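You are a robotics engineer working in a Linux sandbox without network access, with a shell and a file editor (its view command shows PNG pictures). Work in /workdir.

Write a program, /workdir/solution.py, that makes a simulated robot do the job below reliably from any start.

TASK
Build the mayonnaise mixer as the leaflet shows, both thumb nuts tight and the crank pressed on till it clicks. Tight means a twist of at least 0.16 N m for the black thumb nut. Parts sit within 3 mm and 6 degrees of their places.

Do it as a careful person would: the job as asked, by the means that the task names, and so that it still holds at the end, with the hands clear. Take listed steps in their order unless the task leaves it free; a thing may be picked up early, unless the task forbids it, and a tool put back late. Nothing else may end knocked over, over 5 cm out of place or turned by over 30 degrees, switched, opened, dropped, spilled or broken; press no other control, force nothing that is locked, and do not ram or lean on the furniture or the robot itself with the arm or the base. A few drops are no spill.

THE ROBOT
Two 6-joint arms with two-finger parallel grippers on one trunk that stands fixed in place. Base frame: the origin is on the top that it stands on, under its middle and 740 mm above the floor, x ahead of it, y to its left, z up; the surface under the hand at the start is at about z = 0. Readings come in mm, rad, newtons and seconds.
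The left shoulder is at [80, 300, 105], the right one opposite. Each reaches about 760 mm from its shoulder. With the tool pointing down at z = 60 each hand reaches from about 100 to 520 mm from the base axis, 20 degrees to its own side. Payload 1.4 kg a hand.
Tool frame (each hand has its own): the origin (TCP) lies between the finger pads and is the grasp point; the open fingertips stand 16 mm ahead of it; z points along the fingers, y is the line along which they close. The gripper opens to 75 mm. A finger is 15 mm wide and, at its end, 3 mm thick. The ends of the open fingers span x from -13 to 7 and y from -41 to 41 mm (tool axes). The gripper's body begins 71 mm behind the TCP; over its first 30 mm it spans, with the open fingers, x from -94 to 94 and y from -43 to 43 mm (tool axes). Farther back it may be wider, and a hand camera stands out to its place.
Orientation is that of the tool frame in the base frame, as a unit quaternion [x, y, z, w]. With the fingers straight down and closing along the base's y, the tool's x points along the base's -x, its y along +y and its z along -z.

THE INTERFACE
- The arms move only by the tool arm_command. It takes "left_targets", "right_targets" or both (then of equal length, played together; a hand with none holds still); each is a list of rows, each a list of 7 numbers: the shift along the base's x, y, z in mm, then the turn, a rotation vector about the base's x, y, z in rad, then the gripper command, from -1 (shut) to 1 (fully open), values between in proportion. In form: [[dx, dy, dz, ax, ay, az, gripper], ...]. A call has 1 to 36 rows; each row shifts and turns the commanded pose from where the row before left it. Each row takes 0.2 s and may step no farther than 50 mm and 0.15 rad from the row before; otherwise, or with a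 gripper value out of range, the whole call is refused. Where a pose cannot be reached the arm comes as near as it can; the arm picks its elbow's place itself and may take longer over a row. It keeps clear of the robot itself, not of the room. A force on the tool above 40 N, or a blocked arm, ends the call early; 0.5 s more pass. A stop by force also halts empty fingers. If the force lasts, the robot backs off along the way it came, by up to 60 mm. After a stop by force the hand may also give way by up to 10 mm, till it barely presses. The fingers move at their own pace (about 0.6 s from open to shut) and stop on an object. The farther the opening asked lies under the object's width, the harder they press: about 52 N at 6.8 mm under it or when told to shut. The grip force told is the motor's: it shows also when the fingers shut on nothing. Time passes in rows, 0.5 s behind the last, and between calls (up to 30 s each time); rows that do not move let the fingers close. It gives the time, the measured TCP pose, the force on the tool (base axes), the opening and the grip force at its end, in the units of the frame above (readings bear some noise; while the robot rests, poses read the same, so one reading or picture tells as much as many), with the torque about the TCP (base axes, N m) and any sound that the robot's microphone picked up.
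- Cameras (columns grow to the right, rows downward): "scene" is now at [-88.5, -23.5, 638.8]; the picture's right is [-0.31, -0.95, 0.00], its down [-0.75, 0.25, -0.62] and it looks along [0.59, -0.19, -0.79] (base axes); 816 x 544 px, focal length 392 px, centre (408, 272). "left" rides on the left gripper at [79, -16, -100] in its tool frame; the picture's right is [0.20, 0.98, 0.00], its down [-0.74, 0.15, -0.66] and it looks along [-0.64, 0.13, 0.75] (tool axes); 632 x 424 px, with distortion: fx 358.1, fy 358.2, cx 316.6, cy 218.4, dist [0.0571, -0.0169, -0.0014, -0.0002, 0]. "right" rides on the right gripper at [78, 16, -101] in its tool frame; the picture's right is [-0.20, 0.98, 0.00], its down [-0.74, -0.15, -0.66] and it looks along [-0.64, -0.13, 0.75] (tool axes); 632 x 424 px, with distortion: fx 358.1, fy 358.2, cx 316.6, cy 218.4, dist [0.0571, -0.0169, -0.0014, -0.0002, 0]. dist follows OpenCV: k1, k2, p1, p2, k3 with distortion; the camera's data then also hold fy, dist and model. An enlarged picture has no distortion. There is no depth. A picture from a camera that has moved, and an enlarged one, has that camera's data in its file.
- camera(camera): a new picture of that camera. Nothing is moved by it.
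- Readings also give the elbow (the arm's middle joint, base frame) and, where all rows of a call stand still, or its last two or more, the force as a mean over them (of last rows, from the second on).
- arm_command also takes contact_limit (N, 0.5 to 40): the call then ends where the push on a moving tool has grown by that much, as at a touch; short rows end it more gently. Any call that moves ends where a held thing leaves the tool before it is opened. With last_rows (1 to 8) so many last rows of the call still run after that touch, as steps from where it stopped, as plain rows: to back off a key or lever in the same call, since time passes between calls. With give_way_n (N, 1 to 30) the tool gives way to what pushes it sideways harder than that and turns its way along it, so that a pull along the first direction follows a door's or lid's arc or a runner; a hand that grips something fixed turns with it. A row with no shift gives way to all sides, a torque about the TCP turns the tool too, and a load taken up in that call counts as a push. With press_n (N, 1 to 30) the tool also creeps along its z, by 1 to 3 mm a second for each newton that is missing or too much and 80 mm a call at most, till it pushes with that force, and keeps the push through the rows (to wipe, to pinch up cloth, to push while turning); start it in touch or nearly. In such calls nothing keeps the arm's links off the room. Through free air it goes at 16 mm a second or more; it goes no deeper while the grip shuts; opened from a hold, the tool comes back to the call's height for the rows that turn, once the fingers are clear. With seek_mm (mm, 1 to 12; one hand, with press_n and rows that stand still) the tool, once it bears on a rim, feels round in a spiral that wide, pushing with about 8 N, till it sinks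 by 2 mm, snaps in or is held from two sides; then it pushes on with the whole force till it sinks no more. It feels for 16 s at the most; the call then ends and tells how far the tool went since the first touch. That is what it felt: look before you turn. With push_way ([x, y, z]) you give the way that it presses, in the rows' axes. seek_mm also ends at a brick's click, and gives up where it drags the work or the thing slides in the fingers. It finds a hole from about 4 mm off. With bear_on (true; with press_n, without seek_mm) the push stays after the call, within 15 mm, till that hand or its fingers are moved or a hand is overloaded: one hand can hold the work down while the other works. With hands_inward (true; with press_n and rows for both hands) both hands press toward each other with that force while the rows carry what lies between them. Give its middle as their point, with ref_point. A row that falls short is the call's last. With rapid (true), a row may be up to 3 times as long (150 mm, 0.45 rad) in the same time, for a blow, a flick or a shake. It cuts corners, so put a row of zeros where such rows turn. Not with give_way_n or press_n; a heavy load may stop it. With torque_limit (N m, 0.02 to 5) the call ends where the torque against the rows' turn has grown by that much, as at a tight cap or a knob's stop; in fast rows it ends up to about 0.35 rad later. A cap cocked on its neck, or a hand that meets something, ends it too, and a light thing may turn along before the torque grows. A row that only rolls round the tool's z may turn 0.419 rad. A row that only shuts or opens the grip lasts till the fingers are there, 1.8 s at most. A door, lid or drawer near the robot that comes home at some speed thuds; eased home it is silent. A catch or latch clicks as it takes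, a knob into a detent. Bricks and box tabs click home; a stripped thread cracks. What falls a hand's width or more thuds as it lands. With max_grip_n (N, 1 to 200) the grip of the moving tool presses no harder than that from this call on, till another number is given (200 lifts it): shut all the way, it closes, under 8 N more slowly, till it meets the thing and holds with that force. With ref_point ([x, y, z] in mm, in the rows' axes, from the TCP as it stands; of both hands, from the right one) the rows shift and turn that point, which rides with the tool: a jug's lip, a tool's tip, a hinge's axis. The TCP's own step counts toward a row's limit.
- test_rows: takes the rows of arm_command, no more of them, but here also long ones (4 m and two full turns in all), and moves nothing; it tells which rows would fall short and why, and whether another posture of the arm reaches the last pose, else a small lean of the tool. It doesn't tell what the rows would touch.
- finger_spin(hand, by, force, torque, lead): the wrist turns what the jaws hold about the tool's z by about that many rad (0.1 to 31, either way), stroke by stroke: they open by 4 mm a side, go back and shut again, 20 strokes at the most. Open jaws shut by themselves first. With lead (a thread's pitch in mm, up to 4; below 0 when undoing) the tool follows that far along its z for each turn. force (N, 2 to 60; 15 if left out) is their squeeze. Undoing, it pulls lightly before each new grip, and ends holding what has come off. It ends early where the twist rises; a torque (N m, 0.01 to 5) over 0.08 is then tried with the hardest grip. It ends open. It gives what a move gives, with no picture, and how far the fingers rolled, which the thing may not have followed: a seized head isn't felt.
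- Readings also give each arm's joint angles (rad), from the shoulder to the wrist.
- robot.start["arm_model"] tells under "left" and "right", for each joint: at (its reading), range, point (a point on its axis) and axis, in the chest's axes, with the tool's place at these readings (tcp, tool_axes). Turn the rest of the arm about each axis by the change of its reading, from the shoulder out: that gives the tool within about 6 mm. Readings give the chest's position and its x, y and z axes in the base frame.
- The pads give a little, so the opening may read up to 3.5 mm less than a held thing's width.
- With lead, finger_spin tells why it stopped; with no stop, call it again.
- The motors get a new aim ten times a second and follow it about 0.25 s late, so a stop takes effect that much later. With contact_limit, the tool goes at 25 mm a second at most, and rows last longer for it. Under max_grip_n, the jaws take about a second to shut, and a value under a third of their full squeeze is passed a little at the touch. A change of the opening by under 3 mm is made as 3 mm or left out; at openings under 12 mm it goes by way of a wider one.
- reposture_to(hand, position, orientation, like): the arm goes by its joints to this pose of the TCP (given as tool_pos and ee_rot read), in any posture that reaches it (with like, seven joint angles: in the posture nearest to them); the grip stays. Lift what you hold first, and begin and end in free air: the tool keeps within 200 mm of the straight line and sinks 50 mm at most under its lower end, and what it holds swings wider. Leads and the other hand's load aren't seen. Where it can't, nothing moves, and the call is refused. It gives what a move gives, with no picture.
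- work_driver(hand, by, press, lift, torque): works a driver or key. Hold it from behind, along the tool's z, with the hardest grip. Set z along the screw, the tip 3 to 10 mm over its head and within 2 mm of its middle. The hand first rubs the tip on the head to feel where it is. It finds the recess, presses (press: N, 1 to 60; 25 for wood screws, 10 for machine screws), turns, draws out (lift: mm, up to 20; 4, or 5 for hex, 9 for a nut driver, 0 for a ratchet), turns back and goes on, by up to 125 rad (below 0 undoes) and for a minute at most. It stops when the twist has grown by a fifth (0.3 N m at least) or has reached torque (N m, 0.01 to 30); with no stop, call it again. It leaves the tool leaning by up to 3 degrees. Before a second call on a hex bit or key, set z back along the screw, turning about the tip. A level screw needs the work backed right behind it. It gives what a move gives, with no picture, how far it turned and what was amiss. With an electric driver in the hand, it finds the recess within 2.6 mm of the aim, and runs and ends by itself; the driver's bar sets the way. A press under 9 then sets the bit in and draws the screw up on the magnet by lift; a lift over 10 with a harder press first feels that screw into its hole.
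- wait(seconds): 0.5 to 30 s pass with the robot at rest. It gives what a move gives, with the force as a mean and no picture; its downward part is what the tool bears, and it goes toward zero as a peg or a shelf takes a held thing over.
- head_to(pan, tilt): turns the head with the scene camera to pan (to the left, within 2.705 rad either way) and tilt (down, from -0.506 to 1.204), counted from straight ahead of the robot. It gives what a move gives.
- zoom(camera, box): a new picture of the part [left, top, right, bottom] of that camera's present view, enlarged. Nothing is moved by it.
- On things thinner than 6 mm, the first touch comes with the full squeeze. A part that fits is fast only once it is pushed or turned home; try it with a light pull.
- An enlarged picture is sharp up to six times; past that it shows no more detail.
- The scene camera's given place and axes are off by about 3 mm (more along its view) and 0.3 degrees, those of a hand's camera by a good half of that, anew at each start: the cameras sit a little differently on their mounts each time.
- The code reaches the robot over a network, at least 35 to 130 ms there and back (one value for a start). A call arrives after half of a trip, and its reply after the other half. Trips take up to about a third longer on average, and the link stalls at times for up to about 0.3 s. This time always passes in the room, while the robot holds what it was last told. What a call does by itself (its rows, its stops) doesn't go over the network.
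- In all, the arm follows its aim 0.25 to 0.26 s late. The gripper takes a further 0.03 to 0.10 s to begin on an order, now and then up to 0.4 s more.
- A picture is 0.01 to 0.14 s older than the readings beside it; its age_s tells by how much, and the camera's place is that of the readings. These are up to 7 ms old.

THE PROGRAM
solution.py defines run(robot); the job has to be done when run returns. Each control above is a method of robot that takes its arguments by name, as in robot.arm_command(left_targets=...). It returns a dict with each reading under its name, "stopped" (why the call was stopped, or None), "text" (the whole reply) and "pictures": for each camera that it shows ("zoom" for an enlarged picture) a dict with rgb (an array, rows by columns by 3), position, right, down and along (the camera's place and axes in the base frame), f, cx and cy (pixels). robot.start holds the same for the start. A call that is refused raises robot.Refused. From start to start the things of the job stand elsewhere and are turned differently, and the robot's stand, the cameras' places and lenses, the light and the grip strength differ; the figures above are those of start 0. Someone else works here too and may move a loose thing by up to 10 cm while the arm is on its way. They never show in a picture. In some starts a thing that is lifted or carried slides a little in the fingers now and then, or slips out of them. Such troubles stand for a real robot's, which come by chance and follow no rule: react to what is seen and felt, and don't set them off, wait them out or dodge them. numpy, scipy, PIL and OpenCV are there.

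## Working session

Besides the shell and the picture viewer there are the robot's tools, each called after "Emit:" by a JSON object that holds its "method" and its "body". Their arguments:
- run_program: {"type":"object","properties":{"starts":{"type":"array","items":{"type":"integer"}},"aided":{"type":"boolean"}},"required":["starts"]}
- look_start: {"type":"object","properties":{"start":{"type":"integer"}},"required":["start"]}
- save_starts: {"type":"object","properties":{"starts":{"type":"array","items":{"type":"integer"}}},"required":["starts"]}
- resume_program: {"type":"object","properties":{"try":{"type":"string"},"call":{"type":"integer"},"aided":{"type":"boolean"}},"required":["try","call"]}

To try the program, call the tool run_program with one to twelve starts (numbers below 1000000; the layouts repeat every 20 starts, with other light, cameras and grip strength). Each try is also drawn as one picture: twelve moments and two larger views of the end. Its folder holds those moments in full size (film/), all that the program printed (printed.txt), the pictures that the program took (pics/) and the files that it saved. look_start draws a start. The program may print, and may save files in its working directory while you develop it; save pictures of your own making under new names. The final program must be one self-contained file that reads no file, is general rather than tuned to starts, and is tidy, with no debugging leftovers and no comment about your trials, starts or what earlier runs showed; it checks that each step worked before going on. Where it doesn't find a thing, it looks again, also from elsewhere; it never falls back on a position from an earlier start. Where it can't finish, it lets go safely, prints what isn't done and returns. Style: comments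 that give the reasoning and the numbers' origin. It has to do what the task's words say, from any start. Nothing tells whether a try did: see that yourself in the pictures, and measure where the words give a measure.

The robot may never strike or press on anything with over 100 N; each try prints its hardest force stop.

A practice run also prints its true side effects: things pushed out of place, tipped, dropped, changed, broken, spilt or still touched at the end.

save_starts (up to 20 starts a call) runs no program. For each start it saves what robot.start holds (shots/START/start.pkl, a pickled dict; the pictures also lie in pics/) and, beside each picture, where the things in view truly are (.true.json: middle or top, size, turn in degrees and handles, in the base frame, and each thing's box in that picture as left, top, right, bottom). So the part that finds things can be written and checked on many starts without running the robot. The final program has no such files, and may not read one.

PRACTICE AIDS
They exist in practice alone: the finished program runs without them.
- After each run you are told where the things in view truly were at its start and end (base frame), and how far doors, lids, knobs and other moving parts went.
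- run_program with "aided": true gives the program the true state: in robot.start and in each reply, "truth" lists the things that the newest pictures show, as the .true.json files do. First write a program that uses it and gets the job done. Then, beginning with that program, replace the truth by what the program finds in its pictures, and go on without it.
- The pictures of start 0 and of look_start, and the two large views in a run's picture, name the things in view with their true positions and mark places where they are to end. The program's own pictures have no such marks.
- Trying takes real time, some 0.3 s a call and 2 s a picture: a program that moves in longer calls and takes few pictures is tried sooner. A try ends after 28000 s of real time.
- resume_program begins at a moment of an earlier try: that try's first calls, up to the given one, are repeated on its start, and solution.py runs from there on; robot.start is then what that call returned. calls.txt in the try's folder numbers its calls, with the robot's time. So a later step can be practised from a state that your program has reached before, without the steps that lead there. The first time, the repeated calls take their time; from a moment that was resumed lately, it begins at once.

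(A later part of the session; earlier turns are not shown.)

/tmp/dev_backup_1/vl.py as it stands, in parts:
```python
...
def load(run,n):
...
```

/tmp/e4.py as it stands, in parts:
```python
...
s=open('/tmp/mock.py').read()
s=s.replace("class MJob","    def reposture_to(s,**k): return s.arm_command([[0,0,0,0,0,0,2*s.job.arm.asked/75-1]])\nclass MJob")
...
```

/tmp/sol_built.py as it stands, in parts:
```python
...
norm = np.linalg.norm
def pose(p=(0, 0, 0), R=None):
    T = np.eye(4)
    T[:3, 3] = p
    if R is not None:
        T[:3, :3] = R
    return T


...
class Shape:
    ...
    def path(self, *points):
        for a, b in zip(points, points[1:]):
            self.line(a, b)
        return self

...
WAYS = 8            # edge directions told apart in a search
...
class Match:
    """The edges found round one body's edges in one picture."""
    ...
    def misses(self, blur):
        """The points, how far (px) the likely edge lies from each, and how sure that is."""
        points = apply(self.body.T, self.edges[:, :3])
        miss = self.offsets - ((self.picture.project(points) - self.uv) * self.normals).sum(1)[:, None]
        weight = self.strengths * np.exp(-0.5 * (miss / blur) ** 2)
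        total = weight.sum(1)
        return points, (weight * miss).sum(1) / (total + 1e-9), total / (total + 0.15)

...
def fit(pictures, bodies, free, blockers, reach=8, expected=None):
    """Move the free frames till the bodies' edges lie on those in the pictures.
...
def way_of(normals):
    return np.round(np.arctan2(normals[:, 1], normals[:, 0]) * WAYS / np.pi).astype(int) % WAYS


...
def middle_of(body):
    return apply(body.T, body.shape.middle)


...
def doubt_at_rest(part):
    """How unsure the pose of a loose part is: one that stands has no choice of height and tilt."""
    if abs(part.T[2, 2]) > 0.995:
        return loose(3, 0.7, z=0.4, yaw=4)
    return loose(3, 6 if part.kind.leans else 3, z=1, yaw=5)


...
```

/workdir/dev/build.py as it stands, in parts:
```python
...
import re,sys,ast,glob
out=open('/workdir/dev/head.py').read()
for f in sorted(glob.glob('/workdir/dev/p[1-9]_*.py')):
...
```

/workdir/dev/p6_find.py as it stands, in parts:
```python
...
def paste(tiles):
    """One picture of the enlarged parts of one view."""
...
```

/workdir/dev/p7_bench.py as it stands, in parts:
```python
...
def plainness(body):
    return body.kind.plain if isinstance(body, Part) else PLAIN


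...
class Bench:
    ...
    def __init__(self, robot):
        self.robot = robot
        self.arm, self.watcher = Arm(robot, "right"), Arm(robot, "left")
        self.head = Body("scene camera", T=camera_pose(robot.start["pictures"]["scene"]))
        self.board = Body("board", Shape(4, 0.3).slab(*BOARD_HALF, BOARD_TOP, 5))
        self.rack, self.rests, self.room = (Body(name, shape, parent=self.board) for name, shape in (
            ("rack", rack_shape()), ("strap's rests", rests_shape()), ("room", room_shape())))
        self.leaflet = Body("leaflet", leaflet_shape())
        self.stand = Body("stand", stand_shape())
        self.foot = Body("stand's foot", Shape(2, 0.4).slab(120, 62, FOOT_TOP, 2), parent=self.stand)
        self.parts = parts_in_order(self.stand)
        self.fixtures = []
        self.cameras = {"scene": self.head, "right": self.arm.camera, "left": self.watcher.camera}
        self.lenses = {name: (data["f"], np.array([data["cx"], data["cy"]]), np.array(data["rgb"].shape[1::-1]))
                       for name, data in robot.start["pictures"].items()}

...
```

View /tmp/s.jpg

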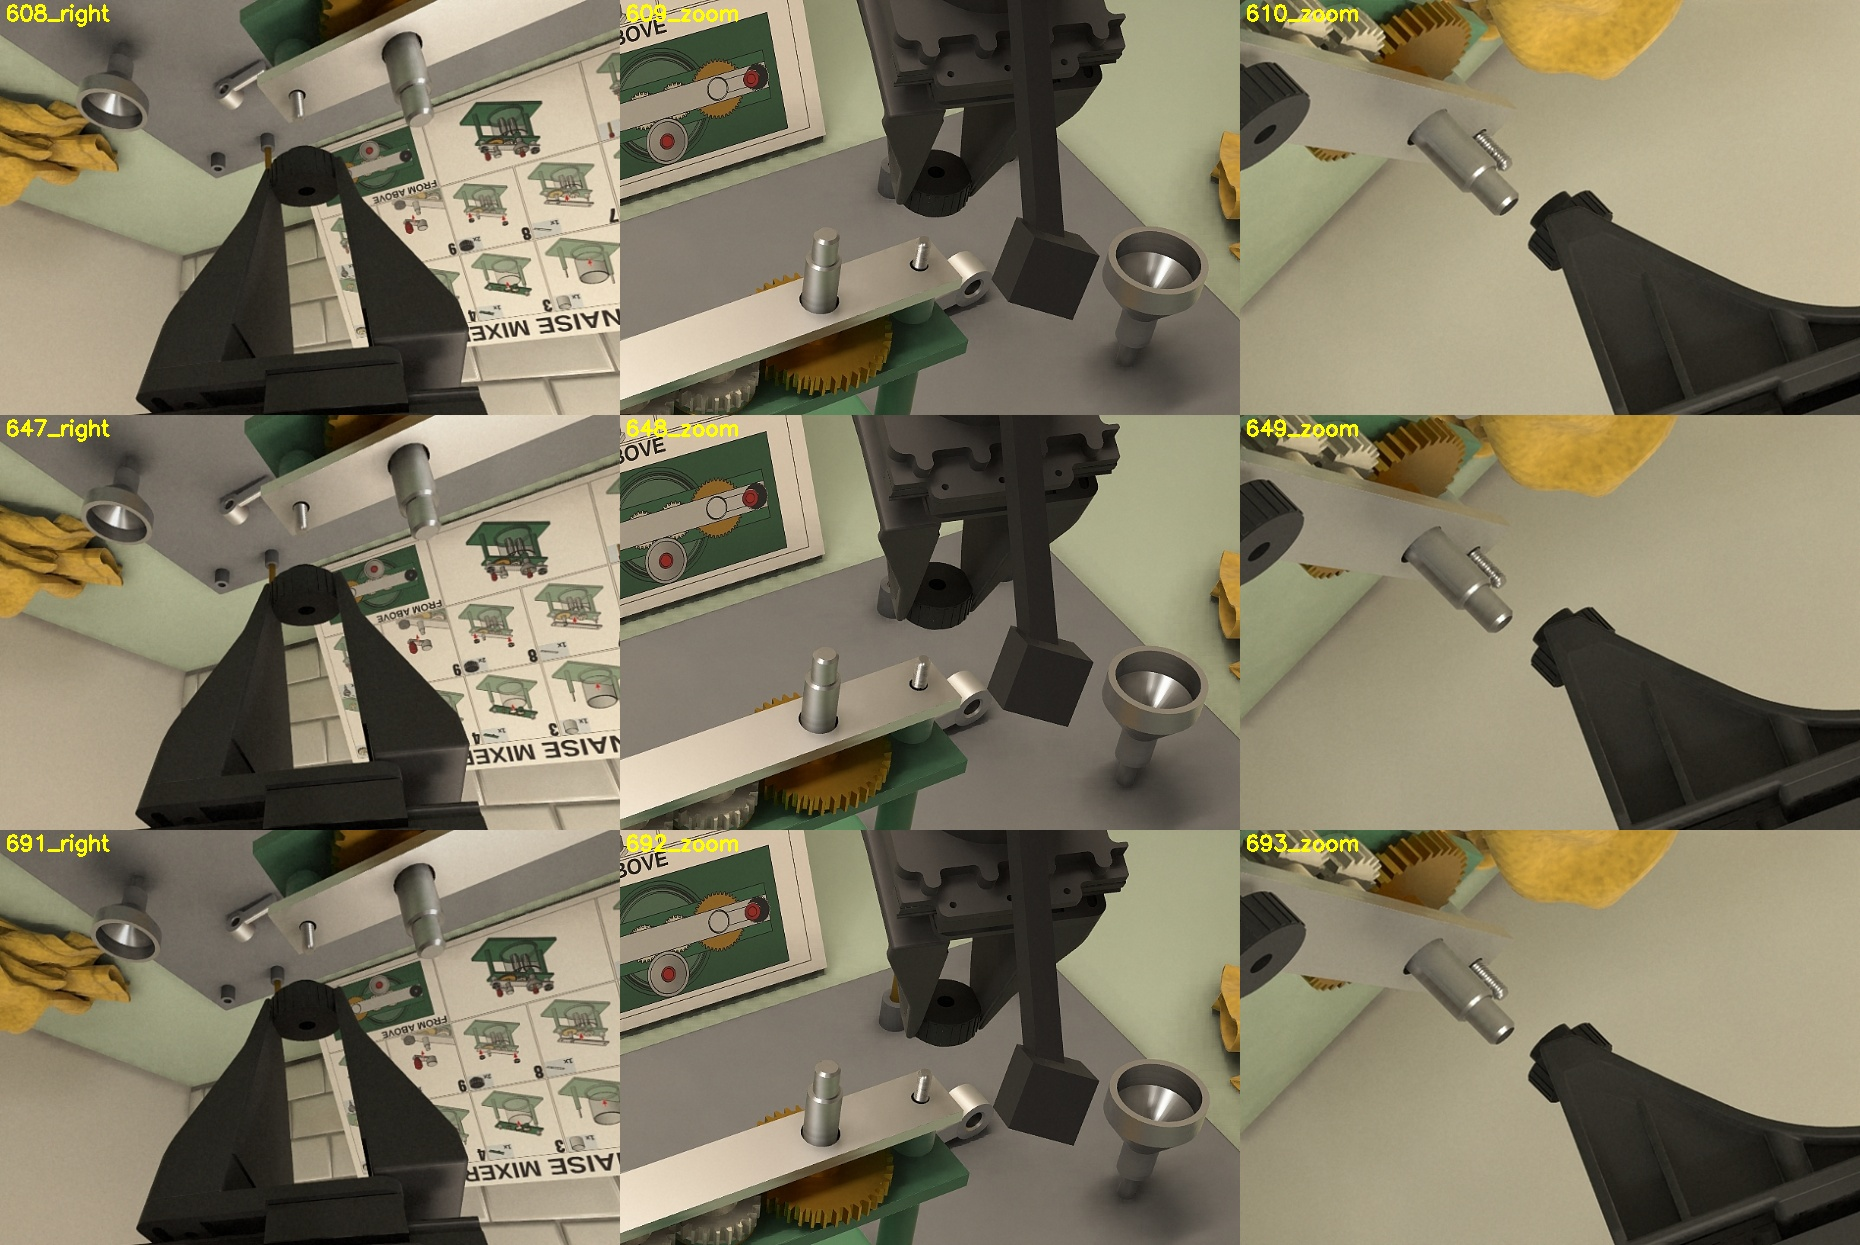

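```bash
cd /workdir/runs; cat > /tmp/stock.py <<'EOF'
"""show the surveys (take_stock) of a self-contained try, and the right pictures just before"""
import sys,glob,re,json,cv2,numpy as np
sys.path.insert(0,'/workdir/dev')
from p6_find import paste
tiles=[]
for run in sys.argv[1:]:
    fs=sorted(glob.glob(f'/workdir/runs/{run}/pics/*.png'),key=lambda f:int(re.search(r'/(\d+)_\w+.png',f).group(1)))
    i=0;n=0
    while i<len(fs):
        j=i
        while j<len(fs) and fs[j].endswith('zoom.png'): j+=1
        if j-i>=8:
            n+=1
            if n>1:
                t=[dict(json.load(open(f[:-3]+'json')),rgb=cv2.imread(f)) for f in fs[i:j]]
                rs=[f for f in fs[:i] if f.endswith('right.png')]
                row=[cv2.resize(cv2.imread(f),(450,300)) for f in rs[-2:]]
                for im,f in zip(row,rs[-2:]): cv2.putText(im,run[-3:]+' '+f.split('/')[-1],(5,20),0,.6,(0,255,255),2)
                im=paste(t)['rgb']; h,w=im.shape[:2]
                row.append(cv2.resize(im[int(h*.15):int(h*.95)],(640,300),interpolation=cv2.INTER_AREA))
                tiles.append(np.hstack(row))
        i=max(j,i+1)
cv2.imwrite('/tmp/s.jpg',np.vstack(tiles)); print(len(tiles))
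EOF
python /tmp/stock.py 032_start200 032_start206 032_start208 032_start209
```

```text
7
```

View /tmp/s.jpg

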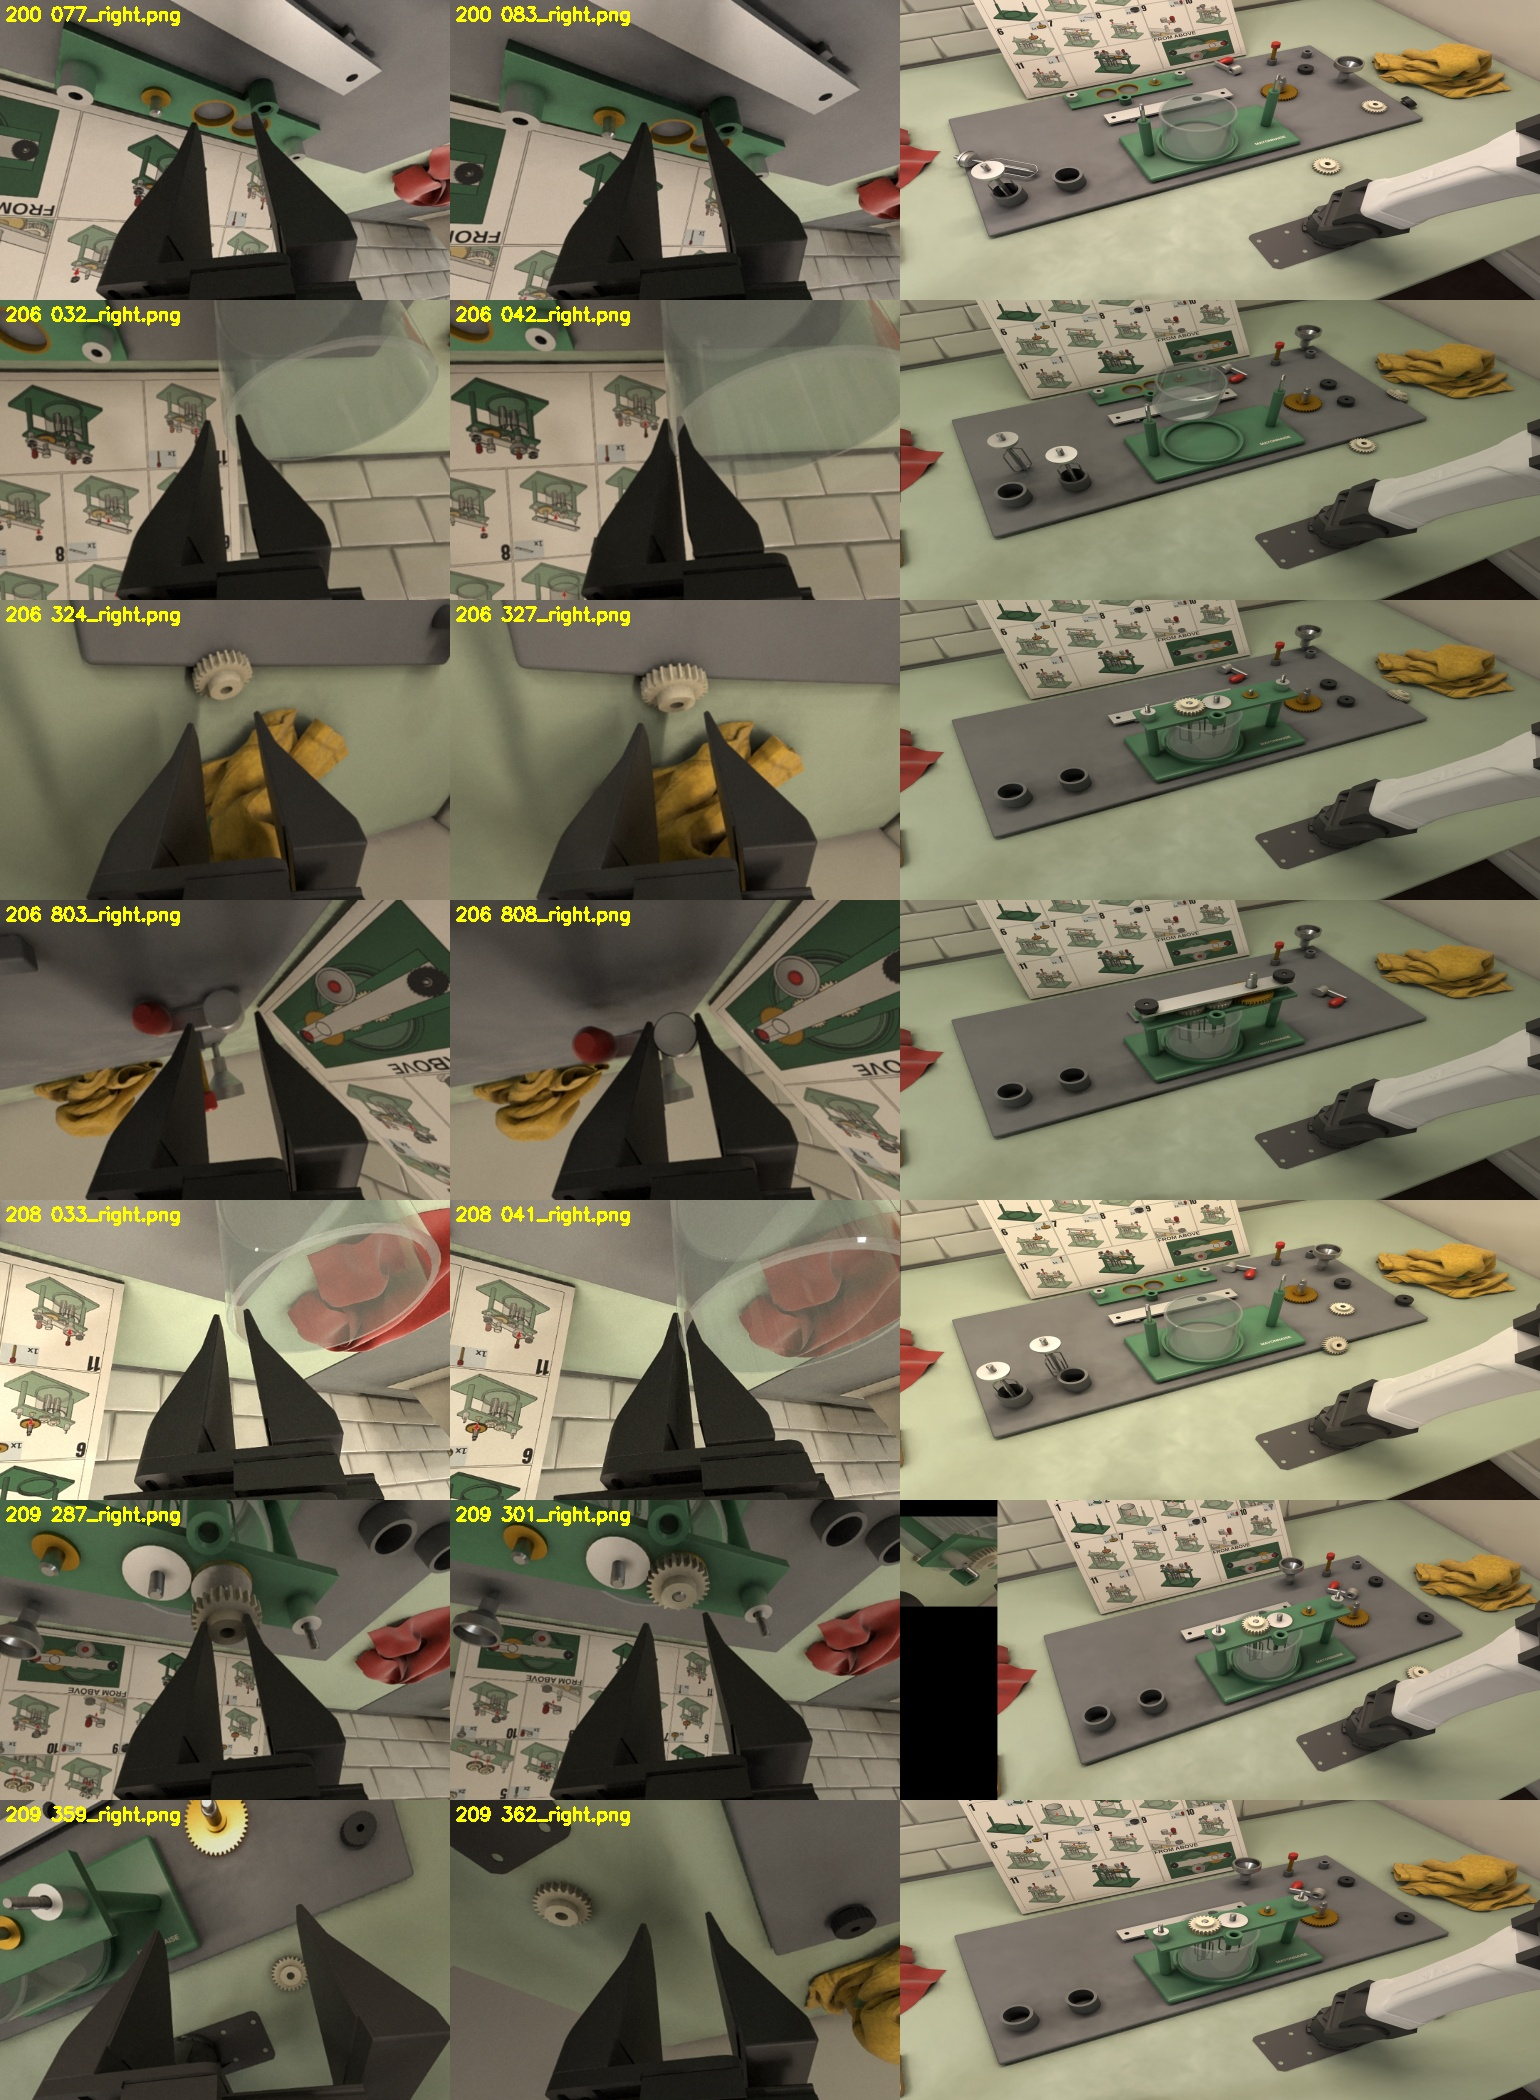

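```bash
cd /workdir/runs; grep -H "left the tool" */log.txt */printed.txt 2>/dev/null | grep -v "printed.txt" | cut -c1-150 | awk -F: '!s[$1$2$4]++' | cut -c1-130 | tail -30; echo; ls -d 0[23]?_start* | awk -F_ '{c[$1]++} END{for(k in c) printf "%s:%d ",k,c[k]}'; echo; grep -h "look " 031_start138/log.txt | sed -n '1,12p' | cut -c1-250; cat /workdir/dev/devlog.py
```

```text
029_start104/log.txt:funnel: the right arm was stopped: stopped in row 14 (right hand): the held thing left the tool; the commande
030_start132/log.txt:jar: the right arm was stopped: stopped in row 6 (right hand): the held thing left the tool; the commanded po
031_start144/log.txt:   SHORT [ 0.061 -0.421  0.405  0.107  0.037  0.065] ["right joints allow a turn about the tool's z of: [2.79
031_start144/log.txt:bridge: the right arm was stopped: stopped in row 10 (right hand): the held thing left the tool; the commande
031_start159/log.txt:   SHORT [-0.619 -0.826  0.599  0.022 -0.593 -1.282] ["right joints allow a turn about the tool's z of: [1.22
031_start159/log.txt:crank: the right arm was stopped: stopped in row 7 (right hand): the held thing left the tool; the commanded 

020:1 030:12 021:1 031:12 022:1 032:12 023:1 024:1 025:1 026:2 027:1 028:1 029:6 
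    look 3 sure 1.13 hand [ 2.  -1.7 -1.4] offset [ 0.5 -0.4 -0.5  0.7  1.2  2.5] {'jar': 1.33, 'stand': -1.0}
    look 4 sure 1.24 hand [-1.5  1.8  0.3] offset [ 0.7 -0.6  0.   0.3  1.   2.3] {'jar': 1.35, 'stand': -1.0}
    look 5 sure 1.12 hand [0.2 0.7 0.2] offset [ 0.7 -0.5 -0.2  0.4  1.   2.2] {'jar': 1.12, 'stand': -1.0}
    look 6 sure 0.98 hand [0.1 2.5 0.7] offset [ 0.6 -0.5 -0.2  0.1  0.4  2.7] {'jar': 1.17, 'stand': 0.92}
    look 7 sure 0.98 hand [-0.2 -0.2 -0. ] offset [ 0.7 -0.4 -0.2  0.1  0.6  2.3] {'jar': 1.18, 'stand': 0.9}
    look 8 sure 1.00 hand [0.6 0.1 0.1] offset [ 0.4 -0.3 -0.3 -0.   0.3  2.4] {'jar': 1.21, 'stand': 1.02}
    look 9 sure 1.12 hand [ 0.4  0.  -0. ] offset [ 0.4 -0.4 -0.3  0.1  0.2  2.2] {'bridge': 1.08, 'stand': -1.0}
    look 10 sure 1.14 hand [ 0.4 -2.7  0.3] offset [-0.  -0.5 -0.4  0.1  0.1  2.1] {'bridge': 1.1, 'stand': -1.0}
    look 11 sure 1.21 hand [-0.2 -0.8 -0.9] offset [-0.1 -0.3 -0.5  0.3  0.3  2.2] {'bridge': 1.08, 'stand': -1.0}
    look 12 sure 1.06 hand [1.3 2.6 1.8] offset [ 0.2 -0.1 -0.7 -0.1  0.1  2.3] {'bridge': 1.11, 'stand': 1.0}
    look 13 sure 1.06 hand [-0.  -0.5  0.9] offset [ 0.1 -0.1 -0.6 -0.1  0.2  2.3] {'bridge': 1.1, 'stand': 0.98}
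    look 14 sure 0.89 hand [-0.5  0.5 -0.7] offset [ 0.4 -0.1 -0.4 -0.2  0.5  2.4] {'bridge': 1.12, 'stand': 1.0}
"""development only: logs"""
import pickle, os, time, numpy as np, cv2
ON=[True]; N=[0]; T0=time.time(); CALLS=[]
def trace(arm,rows,aim,options):
    r=arm.reply; s=arm.side
    CALLS.append(dict(t=r['time_s'],n=len(rows),aim=np.array(aim),read=arm.read.copy(),lags=arm.lags.copy(),F=r[s+'_ft_force'],M=r[s+'_torque'],opening=arm.opening,T=arm.tool.T,text=r['text'][:0],stopped=r['stopped']))
    extra=[l for l in r['text'].splitlines() if any(w in l.lower() for w in('sound','click','thud','crack','hear'))]
    if abs(aim-arm.read).max()>.07 and len(rows)<36: print('   SHORT',(aim-arm.read).round(3),[l for l in r['text'].splitlines() if not l.startswith(('left_','right_','chest','head','time_s'))])
    if extra: print('   SOUND',extra)
def record(tag,pictures,bodies,blockers):
    if not ON[0]: return
    from dbg import overlay
    os.makedirs('looks',exist_ok=True); N[0]+=1
    data=dict(tag=tag,pictures=[dict(jpg=cv2.imencode('.jpg',p.rgb,[cv2.IMWRITE_JPEG_QUALITY,97])[1],f=p.f,centre=p.centre,T=p.camera.T,cam=p.camera.name) for p in pictures],
              bodies={b.name:b.T for b in bodies},arm=[(b.T,b.shape.balls) for b in blockers if b.name.endswith(' arm')])
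    pickle.dump(data,open('looks/%03d_%s.pkl'%(N[0],tag.replace(' ','_')),'wb'))
    return N[0]
def save(): pickle.dump(CALLS,open('calls.pkl','wb'))
class Counting:
    """wraps the robot: counts calls, for resume_program"""
    def __init__(s,robot): s._r=robot; s.start=robot.start; s.Refused=robot.Refused; s.n=0; s.last=robot.start; s.truth={}
    def __getattr__(s,name):
        f=getattr(s._r,name)
        def call(**k):
            s.n+=1; r=f(**k); s.last=r if 'time_s' in r else s.last
            for t in r.get('truth') or []: s.truth.setdefault(s.n,[]).append(t)
            return r
        return call
def _shared(robot):
    from p4_parts import KINDS
    d={'robot':robot}
    for k,v in KINDS.items(): d['kind '+k]=v; d['shape '+k]=v.shape
    return d
def checkpoint(job,name):
    robot=job.robot; ids={id(v):k for k,v in _shared(robot).items()}
    class P(pickle.Pickler):
        def persistent_id(s,o): return ids.get(id(o))
    job.arm.take(robot.wait(seconds=0.5))
    for a in (job.arm,job.watcher): a.reply={k:v for k,v in dict(a.reply).items() if k!='pictures'}
    os.makedirs('/workdir/states',exist_ok=True)
    key=state_key(robot.last)
    with open('/workdir/states/%s.pkl'%key,'wb') as f: P(f).dump((job,robot.n))
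    print('== %s  call %d  t %.0f  real %.0f'%(name,robot.n,robot.last['time_s'],time.time()-T0),flush=True)
def state_key(r): return '%.1f_%.0f'%(r['time_s'],1000*r['left_joint angles'][1])
def restore(robot):
    import glob
    sh=_shared(robot)
    class U(pickle.Unpickler):
        def persistent_load(s,k): return sh[k]
    t=robot.start['time_s']; fs=glob.glob('/workdir/states/*.pkl')
    def cost(f):
        a,b=os.path.basename(f)[:-4].split('_'); return abs(float(a)-t)+abs(float(b)-1000*robot.start['left_joint angles'][1])
    f=min(fs,key=cost); print('restoring',f,cost(f))
    job,robot.n=U(open(f,'rb')).load(); print('joint mismatch',(job.arm.read-np.delete(robot.start['right_joint angles'],2)).round(3))
    for a in (job.arm,job.watcher):
        if hasattr(a,'fixes'):
            from p5_arm import links,SHOULDERS,deg
            read,T=a.read,a.tool.T; a.error,a.unsure=np.zeros(9),np.diag(np.r_[deg([1,1,1,4,4,4]),20,20,20]**2)
            for q,o in a.fixes: a.read=q; a.tool.T=links(q+o,SHOULDERS[a.side])[3]; a.learn_offset()
            a.read=read; a.tool.T=T; a.learn_offset(); del a.fixes; print(a.error)
    from p4_parts import parts_in_order
    for p,new in zip(job.parts,parts_in_order(job.stand)): p.seat=new.seat; p.__dict__.update({k:v for k,v in new.__dict__.items() if k not in p.__dict__})
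    job.arm.__dict__.setdefault("grip",job.arm.opening); job.arm.__dict__.setdefault("clicked",False)
    job.arm.take(robot.start); return job
```

```bash
cd /workdir/runs; cat > /tmp/scores.py <<'EOF'
import re,glob,ast,collections,numpy as np,sys
D=collections.defaultdict(list)
for f in [f for a in sys.argv[1:] for f in glob.glob(f'/workdir/runs/{a}_*/log.txt')]:
    L=open(f).read().splitlines(); mode=''
    for i,l in enumerate(L):
        if l.startswith('   grasp'): mode='loose'; k=0
        if l.startswith('   opening'): mode='held'
        m=re.match(r'\s+look (\d+) sure (\S+) .*(\{.*\})',l)
        if m:
            d=ast.literal_eval(m.group(3)); n=next(iter(d))
            if n!='stand':
                kind=n.replace('left ','').replace('right ','')
                D[kind,mode if mode=='loose' else 'far' if d['stand']>=0 else 'held'].append((d[n],f[-16:-8],m.group(1)))
            if d['stand']>=0: D['stand',n].append((d['stand'],f[-16:-8],m.group(1)))
for k in sorted(D):
    v=sorted(D[k]); print(k,len(v),'median %.2f'%v[len(v)//2][0],' '.join('%.2f(%s/%s)'%(a,b[-3:],c) for a,b,c in v[:4]))
EOF
python /tmp/scores.py 030 031
```

```text
('beater', 'far') 260 median 1.04 0.70(120/36) 0.71(120/33) 0.72(120/34) 0.76(120/35)
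('beater', 'held') 50 median 1.09 0.84(120/32) 0.87(120/26) 0.93(120/42) 0.96(135/39)
('beater', 'loose') 102 median 1.09 0.70(120/30) 0.75(120/31) 0.93(120/24) 0.99(120/25)
('bridge', 'far') 83 median 1.11 0.94(144/15) 1.06(133/12) 1.06(133/13) 1.07(120/12)
('bridge', 'held') 24 median 1.11 1.04(149/12) 1.05(133/11) 1.06(159/11) 1.07(120/11)
('bridge', 'loose') 50 median 1.10 0.93(144/13) 0.93(144/14) 1.00(120/9) 1.03(121/10)
('crank', 'far') 106 median 1.06 0.94(130/97) 0.95(136/97) 0.97(136/98) 0.97(151/121)
('crank', 'held') 257 median 1.12 0.68(159/82) 0.72(159/83) 0.74(139/86) 0.78(139/85)
('crank', 'loose') 175 median 1.12 0.86(145/152) 0.88(145/154) 0.91(158/84) 0.94(138/78)
('drip pin', 'far') 82 median 1.24 0.64(133/114) 1.03(143/105) 1.03(143/106) 1.04(133/111)
('drip pin', 'held') 24 median 1.34 1.06(143/104) 1.29(133/110) 1.30(149/130) 1.31(145/168)
('drip pin', 'loose') 48 median 1.21 1.13(133/108) 1.16(120/122) 1.16(122/129) 1.16(139/121)
('funnel', 'far') 80 median 1.09 1.01(120/120) 1.02(149/125) 1.03(120/119) 1.03(133/105)
('funnel', 'held') 28 median 1.10 1.00(133/103) 1.02(122/118) 1.03(149/124) 1.04(122/124)
('funnel', 'loose') 50 median 1.14 1.05(133/102) 1.05(149/123) 1.07(159/121) 1.08(120/116)
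('jar', 'far') 82 median 1.23 0.91(137/10) 0.96(137/6) 0.97(133/6) 0.97(133/7)
('jar', 'held') 25 median 1.15 0.90(137/5) 0.92(120/5) 0.99(135/5) 1.02(149/5)
('jar', 'loose') 52 median 1.26 1.07(149/3) 1.11(146/3) 1.12(133/4) 1.15(136/4)
('large gear', 'far') 76 median 1.00 0.79(130/51) 0.82(130/49) 0.83(130/50) 0.88(130/52)
('large gear', 'held') 22 median 1.02 0.94(149/69) 0.95(133/47) 0.96(159/45) 0.97(122/59)
('large gear', 'loose') 49 median 1.06 0.21(139/43) 0.95(133/45) 0.96(159/43) 0.98(159/44)
('small gear', 'far') 157 median 0.84 0.67(142/61) 0.70(142/62) 0.70(142/63) 0.77(120/59)
('small gear', 'held') 58 median 0.81 0.35(146/70) 0.44(146/69) 0.46(146/67) 0.47(146/68)
('small gear', 'loose') 107 median 0.95 0.43(146/72) 0.61(151/53) 0.68(151/54) 0.69(142/58)
('stand', 'bridge') 85 median 1.00 0.93(144/15) 0.96(142/14) 0.96(142/15) 0.96(144/14)
('stand', 'crank') 119 median 1.15 0.47(145/151) 0.48(133/88) 0.56(133/86) 0.58(133/87)
('stand', 'drip pin') 82 median 1.00 0.85(122/131) 0.88(120/125) 0.89(122/132) 0.89(123/110)
('stand', 'funnel') 80 median 1.09 0.25(122/117) 1.02(123/106) 1.03(120/121) 1.03(122/125)
('stand', 'jar') 82 median 0.96 0.73(147/6) 0.77(132/12) 0.79(132/13) 0.84(122/6)
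('stand', 'large gear') 82 median 0.97 0.86(120/66) 0.88(142/69) 0.90(136/46) 0.90(145/61)
('stand', 'left beater') 132 median 1.04 0.95(120/23) 0.95(142/26) 0.96(147/16) 0.96(147/18)
('stand', 'left small gear') 89 median 1.01 0.95(120/52) 0.95(136/34) 0.96(120/54) 0.96(147/36)
('stand', 'left thumb nut') 189 median 0.97 0.52(120/83) 0.52(120/84) 0.55(151/95) 0.57(121/68)
('stand', 'right beater') 135 median 1.05 0.90(120/40) 0.93(120/27) 0.95(120/28) 0.95(120/29)
('stand', 'right small gear') 80 median 0.99 0.89(120/59) 0.90(120/60) 0.92(133/42) 0.92(136/40)
('stand', 'right thumb nut') 106 median 1.06 0.71(146/128) 0.75(120/91) 0.76(158/75) 0.80(128/80)
('stand', 'stand') 43 median 1.06 0.43(151/63) 0.44(151/42) 0.50(146/55) 0.54(146/88)
('stand', 'strap') 200 median 0.94 0.74(120/74) 0.77(138/54) 0.78(120/73) 0.80(120/72)
('strap', 'far') 152 median 1.19 1.09(120/75) 1.12(122/70) 1.12(149/75) 1.13(146/113)
('strap', 'loose') 48 median 1.28 1.05(149/74) 1.06(139/51) 1.07(149/73) 1.10(121/54)
('thumb nut', 'far') 287 median 1.01 0.83(132/69) 0.84(120/91) 0.84(132/68) 0.87(132/67)
('thumb nut', 'held') 173 median 1.05 0.88(120/89) 0.94(133/76) 0.95(120/93) 0.95(134/77)
('thumb nut', 'loose') 98 median 1.10 0.93(132/64) 0.96(130/66) 0.96(134/75) 0.97(120/88)
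```

```bash
cd /workdir/dev; cat vl.py; cat dbg.py | head -40; ls ../runs/031_start138/looks | head -20
```

```text
"""view looks: vl.py RUN n1,n2,.. [width]  -> /tmp/s.jpg"""
import sys,glob; sys.path.insert(0,'/workdir/dev')
from dbg import *
from p9_job import *
class R: pass
def load(run,n):
    f=glob.glob(f'/workdir/runs/{run if "_" in str(run) else "%03d_*"%int(run)}/looks/{int(n):03d}_*.pkl')[0]; d=pickle.load(open(f,'rb'))
    r=R(); r.start=pickle.load(open('/workdir/shots/0/start.pkl','rb')); b=Job(r)
    allb={x.name:x for x in [b.stand,b.foot,b.board,b.rack,b.leaflet,b.rests,b.room]+b.parts}
    bodies=[]
    for k,T in d['bodies'].items(): allb[k].parent=None
    for k,T in d['bodies'].items(): allb[k].T=T; bodies.append(allb[k])
    arms=[Body('arm',Shape().beads(bl),T,grow=1) for T,bl in d['arm']]
    pics=[Picture(dict(rgb=cv2.imdecode(p['jpg'],1),f=p['f'],cx=p['centre'][0]+.5,cy=p['centre'][1]+.5),Body(p['cam'],T=p['T'])) for p in d['pictures']]
    return d,allb,bodies,arms,pics
if __name__=='__main__':
    ims=[]; raw='raw' in sys.argv
    for n in sys.argv[2].split(','):
        n,_,which=n.partition(':')
        d,allb,bodies,arms,pics=load(sys.argv[1],n)
        for i,p in enumerate(pics):
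            if not which or str(i) in which: ims.append(cv2.putText(p.rgb.copy() if raw else overlay(p,bodies,bodies+arms,spacing=5),f'{n} {d["tag"]}',(5,20),0,.6,(255,255,0),2))
    sheet(ims,'/tmp/s.jpg',int(sys.argv[3]) if len(sys.argv)>3 else 2,int(sys.argv[4]) if len(sys.argv)>4 and sys.argv[4].isdigit() else None)
from p2_vision import *
from sheet import sheet
import pickle
np.set_printoptions(linewidth=200,suppress=True,precision=3)
def undist(P):
    if 'dist' not in P: return P
    K=np.array([[P['f'],0,P['cx']-.5],[0,P['fy'],P['cy']-.5],[0,0,1]]); K2=K.copy(); K2[1,1]=P['f']
    Q=dict(P); Q['rgb']=cv2.undistort(P['rgb'],K,np.array(P['dist'],float),None,K2); return Q
def overlay(pic,bodies,blockers=None,scale=1,crop=None,spacing=3):
    im=cv2.resize(pic.rgb,None,fx=scale,fy=scale,interpolation=cv2.INTER_CUBIC)
    for b in bodies:
        e=visible_edges(b,pic,bodies if blockers is None else blockers,spacing)
        if len(e):
            for u in (pic.project(apply(b.T,e[:,:3]))+.5)*scale-.5:
                cv2.circle(im,tuple(int(round(x*16)) for x in u),10,(255,0,255),-1,cv2.LINE_AA,4)
    if crop is not None: x0,y0,x1,y1=[max(int(c*scale),0) for c in crop]; im=im[y0:y1,x0:x1]
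    return im
def ground(pic,uv,z):
    d=pic.ray(uv); e=pic.camera.T[:3,3]; return e+d*(z-e[2])/d[2]
001_survey.pkl
002_three_views.pkl
003_jar.pkl
004_jar.pkl
005_jar.pkl
006_jar.pkl
007_jar.pkl
008_jar.pkl
009_bridge.pkl
010_bridge.pkl
011_bridge.pkl
012_bridge.pkl
013_bridge.pkl
014_bridge.pkl
015_left_beater.pkl
016_left_beater.pkl
017_left_beater.pkl
018_left_beater_bridge.pkl
019_left_beater_bridge.pkl
020_left_beater_bridge.pkl
```

```bash
cd /workdir/dev; cat > /tmp/even.py <<'EOF'
import sys,glob,os,collections; sys.path.insert(0,'/workdir/dev')
from vl import *
def evenly(layers):
    counts=np.bincount(layers,minlength=WAYS); return 1/(counts+0.5*counts.mean())[layers]
def scores(bs,pics,bl):
    a=b=n=0
    for body in bs:
        for p in pics:
            m=Match(body,p,bl,4)
            if len(m.edges):
                s=m.misses(.8)[2]; a+=s.sum(); b+=np.average(s,weights=evenly(way_of(m.normals)))*len(s); n+=plainness(body)*len(s)
    return a/(n+3),b/(n+3)
D=collections.defaultdict(list)
for run in sys.argv[1:]:
    for f in sorted(glob.glob(f'/workdir/runs/{run}/looks/*.pkl')):
        n=os.path.basename(f)[:3]
        d,allb,bodies,arms,pics=load(run,n); bl=bodies+arms
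        name=max((k for k in allb if d['tag'].startswith(k)),key=len,default=None)
        if not name or name not in d['bodies']: continue
        part=allb[name]; kind=name.replace('left ','').replace('right ','')
        D[kind,len(pics)].append((*scores([part],pics,bl),run[-3:],n))
        if len(pics)==3:
            built=[b for b in bodies if b is not part and (b in(allb['stand'],allb['stand\'s foot']) or isinstance(b,Part) and b.T[2,3]>20 and norm(middle_of(b)[:2]-allb['stand'].T[:2,3])<110)]
            D['built',3].append((*scores(built,pics,bl),run[-3:],n))
        if kind in('strap','bridge') and len(pics)==1:
            T=part.T
            for s in (-50,-25,12,35):
                part.T=T@pose(X*s); fit(pics,[part],{part:doubt_at_rest(part)},bl,6)
                if norm(part.T[:3,3]-T[:3,3])>5: D['wrong '+kind,1].append((*scores([part],pics,bl),run[-3:],n))
            part.T=T
for k in sorted(D):
    v=D[k]; a=np.array([x[:2] for x in v]); print(k,len(v),'old',np.percentile(a[:,0],[0,5,50,100]).round(2),'new',np.percentile(a[:,1],[0,5,50,100]).round(2),min(v,key=lambda x:x[1])[2:])
EOF
(OMP_NUM_THREADS=1 python /tmp/even.py 030_start120 030_start122 030_start133 > /tmp/e1.txt &  OMP_NUM_THREADS=1 python /tmp/even.py 031_start151 031_start142 031_start159 > /tmp/e2.txt; wait); cat /tmp/e1.txt; echo; cat /tmp/e2.txt
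```

```text
('beater', 1) 27 old [0.71 0.78 1.06 1.13] new [0.75 0.78 1.02 1.12] ('120', '030')
('beater', 3) 39 old [0.69 0.72 0.99 1.11] new [0.65 0.66 0.95 1.03] ('120', '034')
('bridge', 1) 9 old [0.99 1.01 1.05 1.08] new [0.95 0.96 1.03 1.05] ('120', '009')
('bridge', 3) 9 old [1.05 1.05 1.08 1.1 ] new [1.05 1.05 1.08 1.1 ] ('133', '012')
('built', 3) 157 old [0.33 0.94 1.05 1.13] new [0.31 0.88 1.02 1.1 ] ('122', '117')
('crank', 1) 46 old [0.97 0.99 1.1  1.19] new [0.95 0.98 1.05 1.17] ('133', '097')
('crank', 3) 9 old [0.98 0.99 1.03 1.05] new [0.97 0.97 1.   1.03] ('120', '113')
('drip pin', 1) 9 old [1.12 1.13 1.19 1.36] new [1.04 1.06 1.15 1.29] ('133', '108')
('drip pin', 3) 10 old [0.7  0.85 1.2  1.3 ] new [0.62 0.69 1.17 1.25] ('133', '114')
('funnel', 1) 15 old [1.   1.02 1.08 1.13] new [1.01 1.03 1.1  1.12] ('133', '103')
('funnel', 3) 11 old [1.01 1.02 1.04 1.13] new [1.   1.   1.05 1.15] ('133', '105')
('jar', 1) 9 old [0.91 0.96 1.16 1.33] new [0.92 0.95 1.14 1.31] ('120', '005')
('jar', 3) 9 old [0.97 0.98 1.1  1.26] new [0.91 0.91 1.07 1.24] ('133', '007')
('large gear', 1) 9 old [0.92 0.92 0.97 0.99] new [0.95 0.95 0.99 1.01] ('133', '046')
('large gear', 3) 9 old [1.01 1.01 1.02 1.05] new [1.   1.   1.01 1.04] ('120', '065')
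('small gear', 1) 18 old [0.82 0.89 0.98 1.03] new [0.77 0.87 1.01 1.1 ] ('122', '053')
('small gear', 3) 21 old [0.95 0.96 0.99 1.07] new [0.94 0.94 0.98 1.12] ('122', '034')
('strap', 1) 9 old [1.18 1.18 1.25 1.27] new [1.17 1.18 1.21 1.25] ('133', '053')
('strap', 3) 15 old [1.09 1.11 1.17 1.19] new [1.12 1.13 1.15 1.19] ('120', '072')
('thumb nut', 1) 44 old [0.88 0.95 1.03 1.17] new [0.79 0.95 1.03 1.16] ('120', '089')
('thumb nut', 3) 25 old [0.85 0.89 0.98 1.02] new [0.72 0.81 0.96 1.02] ('120', '091')
('wrong bridge', 1) 36 old [0.38 0.44 0.54 0.64] new [0.29 0.34 0.43 0.53] ('120', '009')
('wrong strap', 1) 36 old [0.82 0.86 1.   1.12] new [0.59 0.61 0.72 0.84] ('120', '070')

('beater', 1) 18 old [1.01 1.02 1.08 1.14] new [0.99 1.   1.05 1.11] ('151', '025')
('beater', 3) 28 old [0.9  0.91 1.03 1.12] new [0.79 0.85 0.96 1.03] ('142', '030')
('bridge', 1) 9 old [1.04 1.05 1.09 1.11] new [0.98 0.99 1.04 1.09] ('159', '009')
('bridge', 3) 13 old [1.08 1.08 1.1  1.13] new [1.07 1.08 1.09 1.12] ('151', '013')
('built', 3) 151 old [0.84 0.96 1.07 1.17] new [0.79 0.91 1.03 1.13] ('151', '006')
('crank', 1) 66 old [0.7  0.94 1.09 1.34] new [0.72 0.91 1.07 1.27] ('159', '082')
('crank', 3) 12 old [1.01 1.02 1.04 1.07] new [1.   1.   1.02 1.08] ('142', '116')
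('drip pin', 1) 9 old [1.19 1.19 1.23 1.35] new [1.14 1.15 1.22 1.32] ('159', '127')
('drip pin', 3) 10 old [1.13 1.15 1.21 1.31] new [1.16 1.17 1.23 1.28] ('159', '130')
('funnel', 1) 9 old [1.04 1.05 1.13 1.18] new [1.05 1.06 1.13 1.18] ('159', '122')
('funnel', 3) 9 old [1.05 1.05 1.08 1.18] new [1.05 1.05 1.08 1.18] ('159', '123')
('jar', 1) 9 old [1.08 1.11 1.21 1.42] new [1.08 1.1  1.21 1.4 ] ('159', '005')
('jar', 3) 10 old [1.15 1.17 1.23 1.29] new [1.1  1.13 1.21 1.31] ('142', '009')
('large gear', 1) 9 old [0.92 0.93 1.03 1.07] new [0.95 0.96 1.05 1.09] ('159', '043')
('large gear', 3) 9 old [1.02 1.02 1.04 1.07] new [1.01 1.01 1.03 1.07] ('159', '046')
('small gear', 1) 34 old [0.56 0.58 0.93 1.06] new [0.51 0.55 0.95 1.14] ('142', '054')
('small gear', 3) 19 old [0.65 0.68 1.   1.07] new [0.68 0.69 0.99 1.11] ('142', '061')
('strap', 1) 9 old [1.18 1.19 1.27 1.29] new [1.08 1.13 1.26 1.28] ('159', '051')
('strap', 3) 15 old [1.14 1.14 1.17 1.22] new [1.12 1.12 1.17 1.21] ('151', '083')
('thumb nut', 1) 42 old [0.97 1.   1.08 1.2 ] new [0.93 0.97 1.07 1.19] ('159', '077')
('thumb nut', 3) 26 old [0.94 0.95 1.   1.04] new [0.93 0.94 0.98 1.02] ('159', '061')
('wrong bridge', 1) 36 old [0.42 0.44 0.54 0.59] new [0.31 0.33 0.39 0.49] ('159', '009')
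('wrong strap', 1) 36 old [0.82 0.92 1.   1.12] new [0.57 0.63 0.71 0.84] ('142', '073')
```

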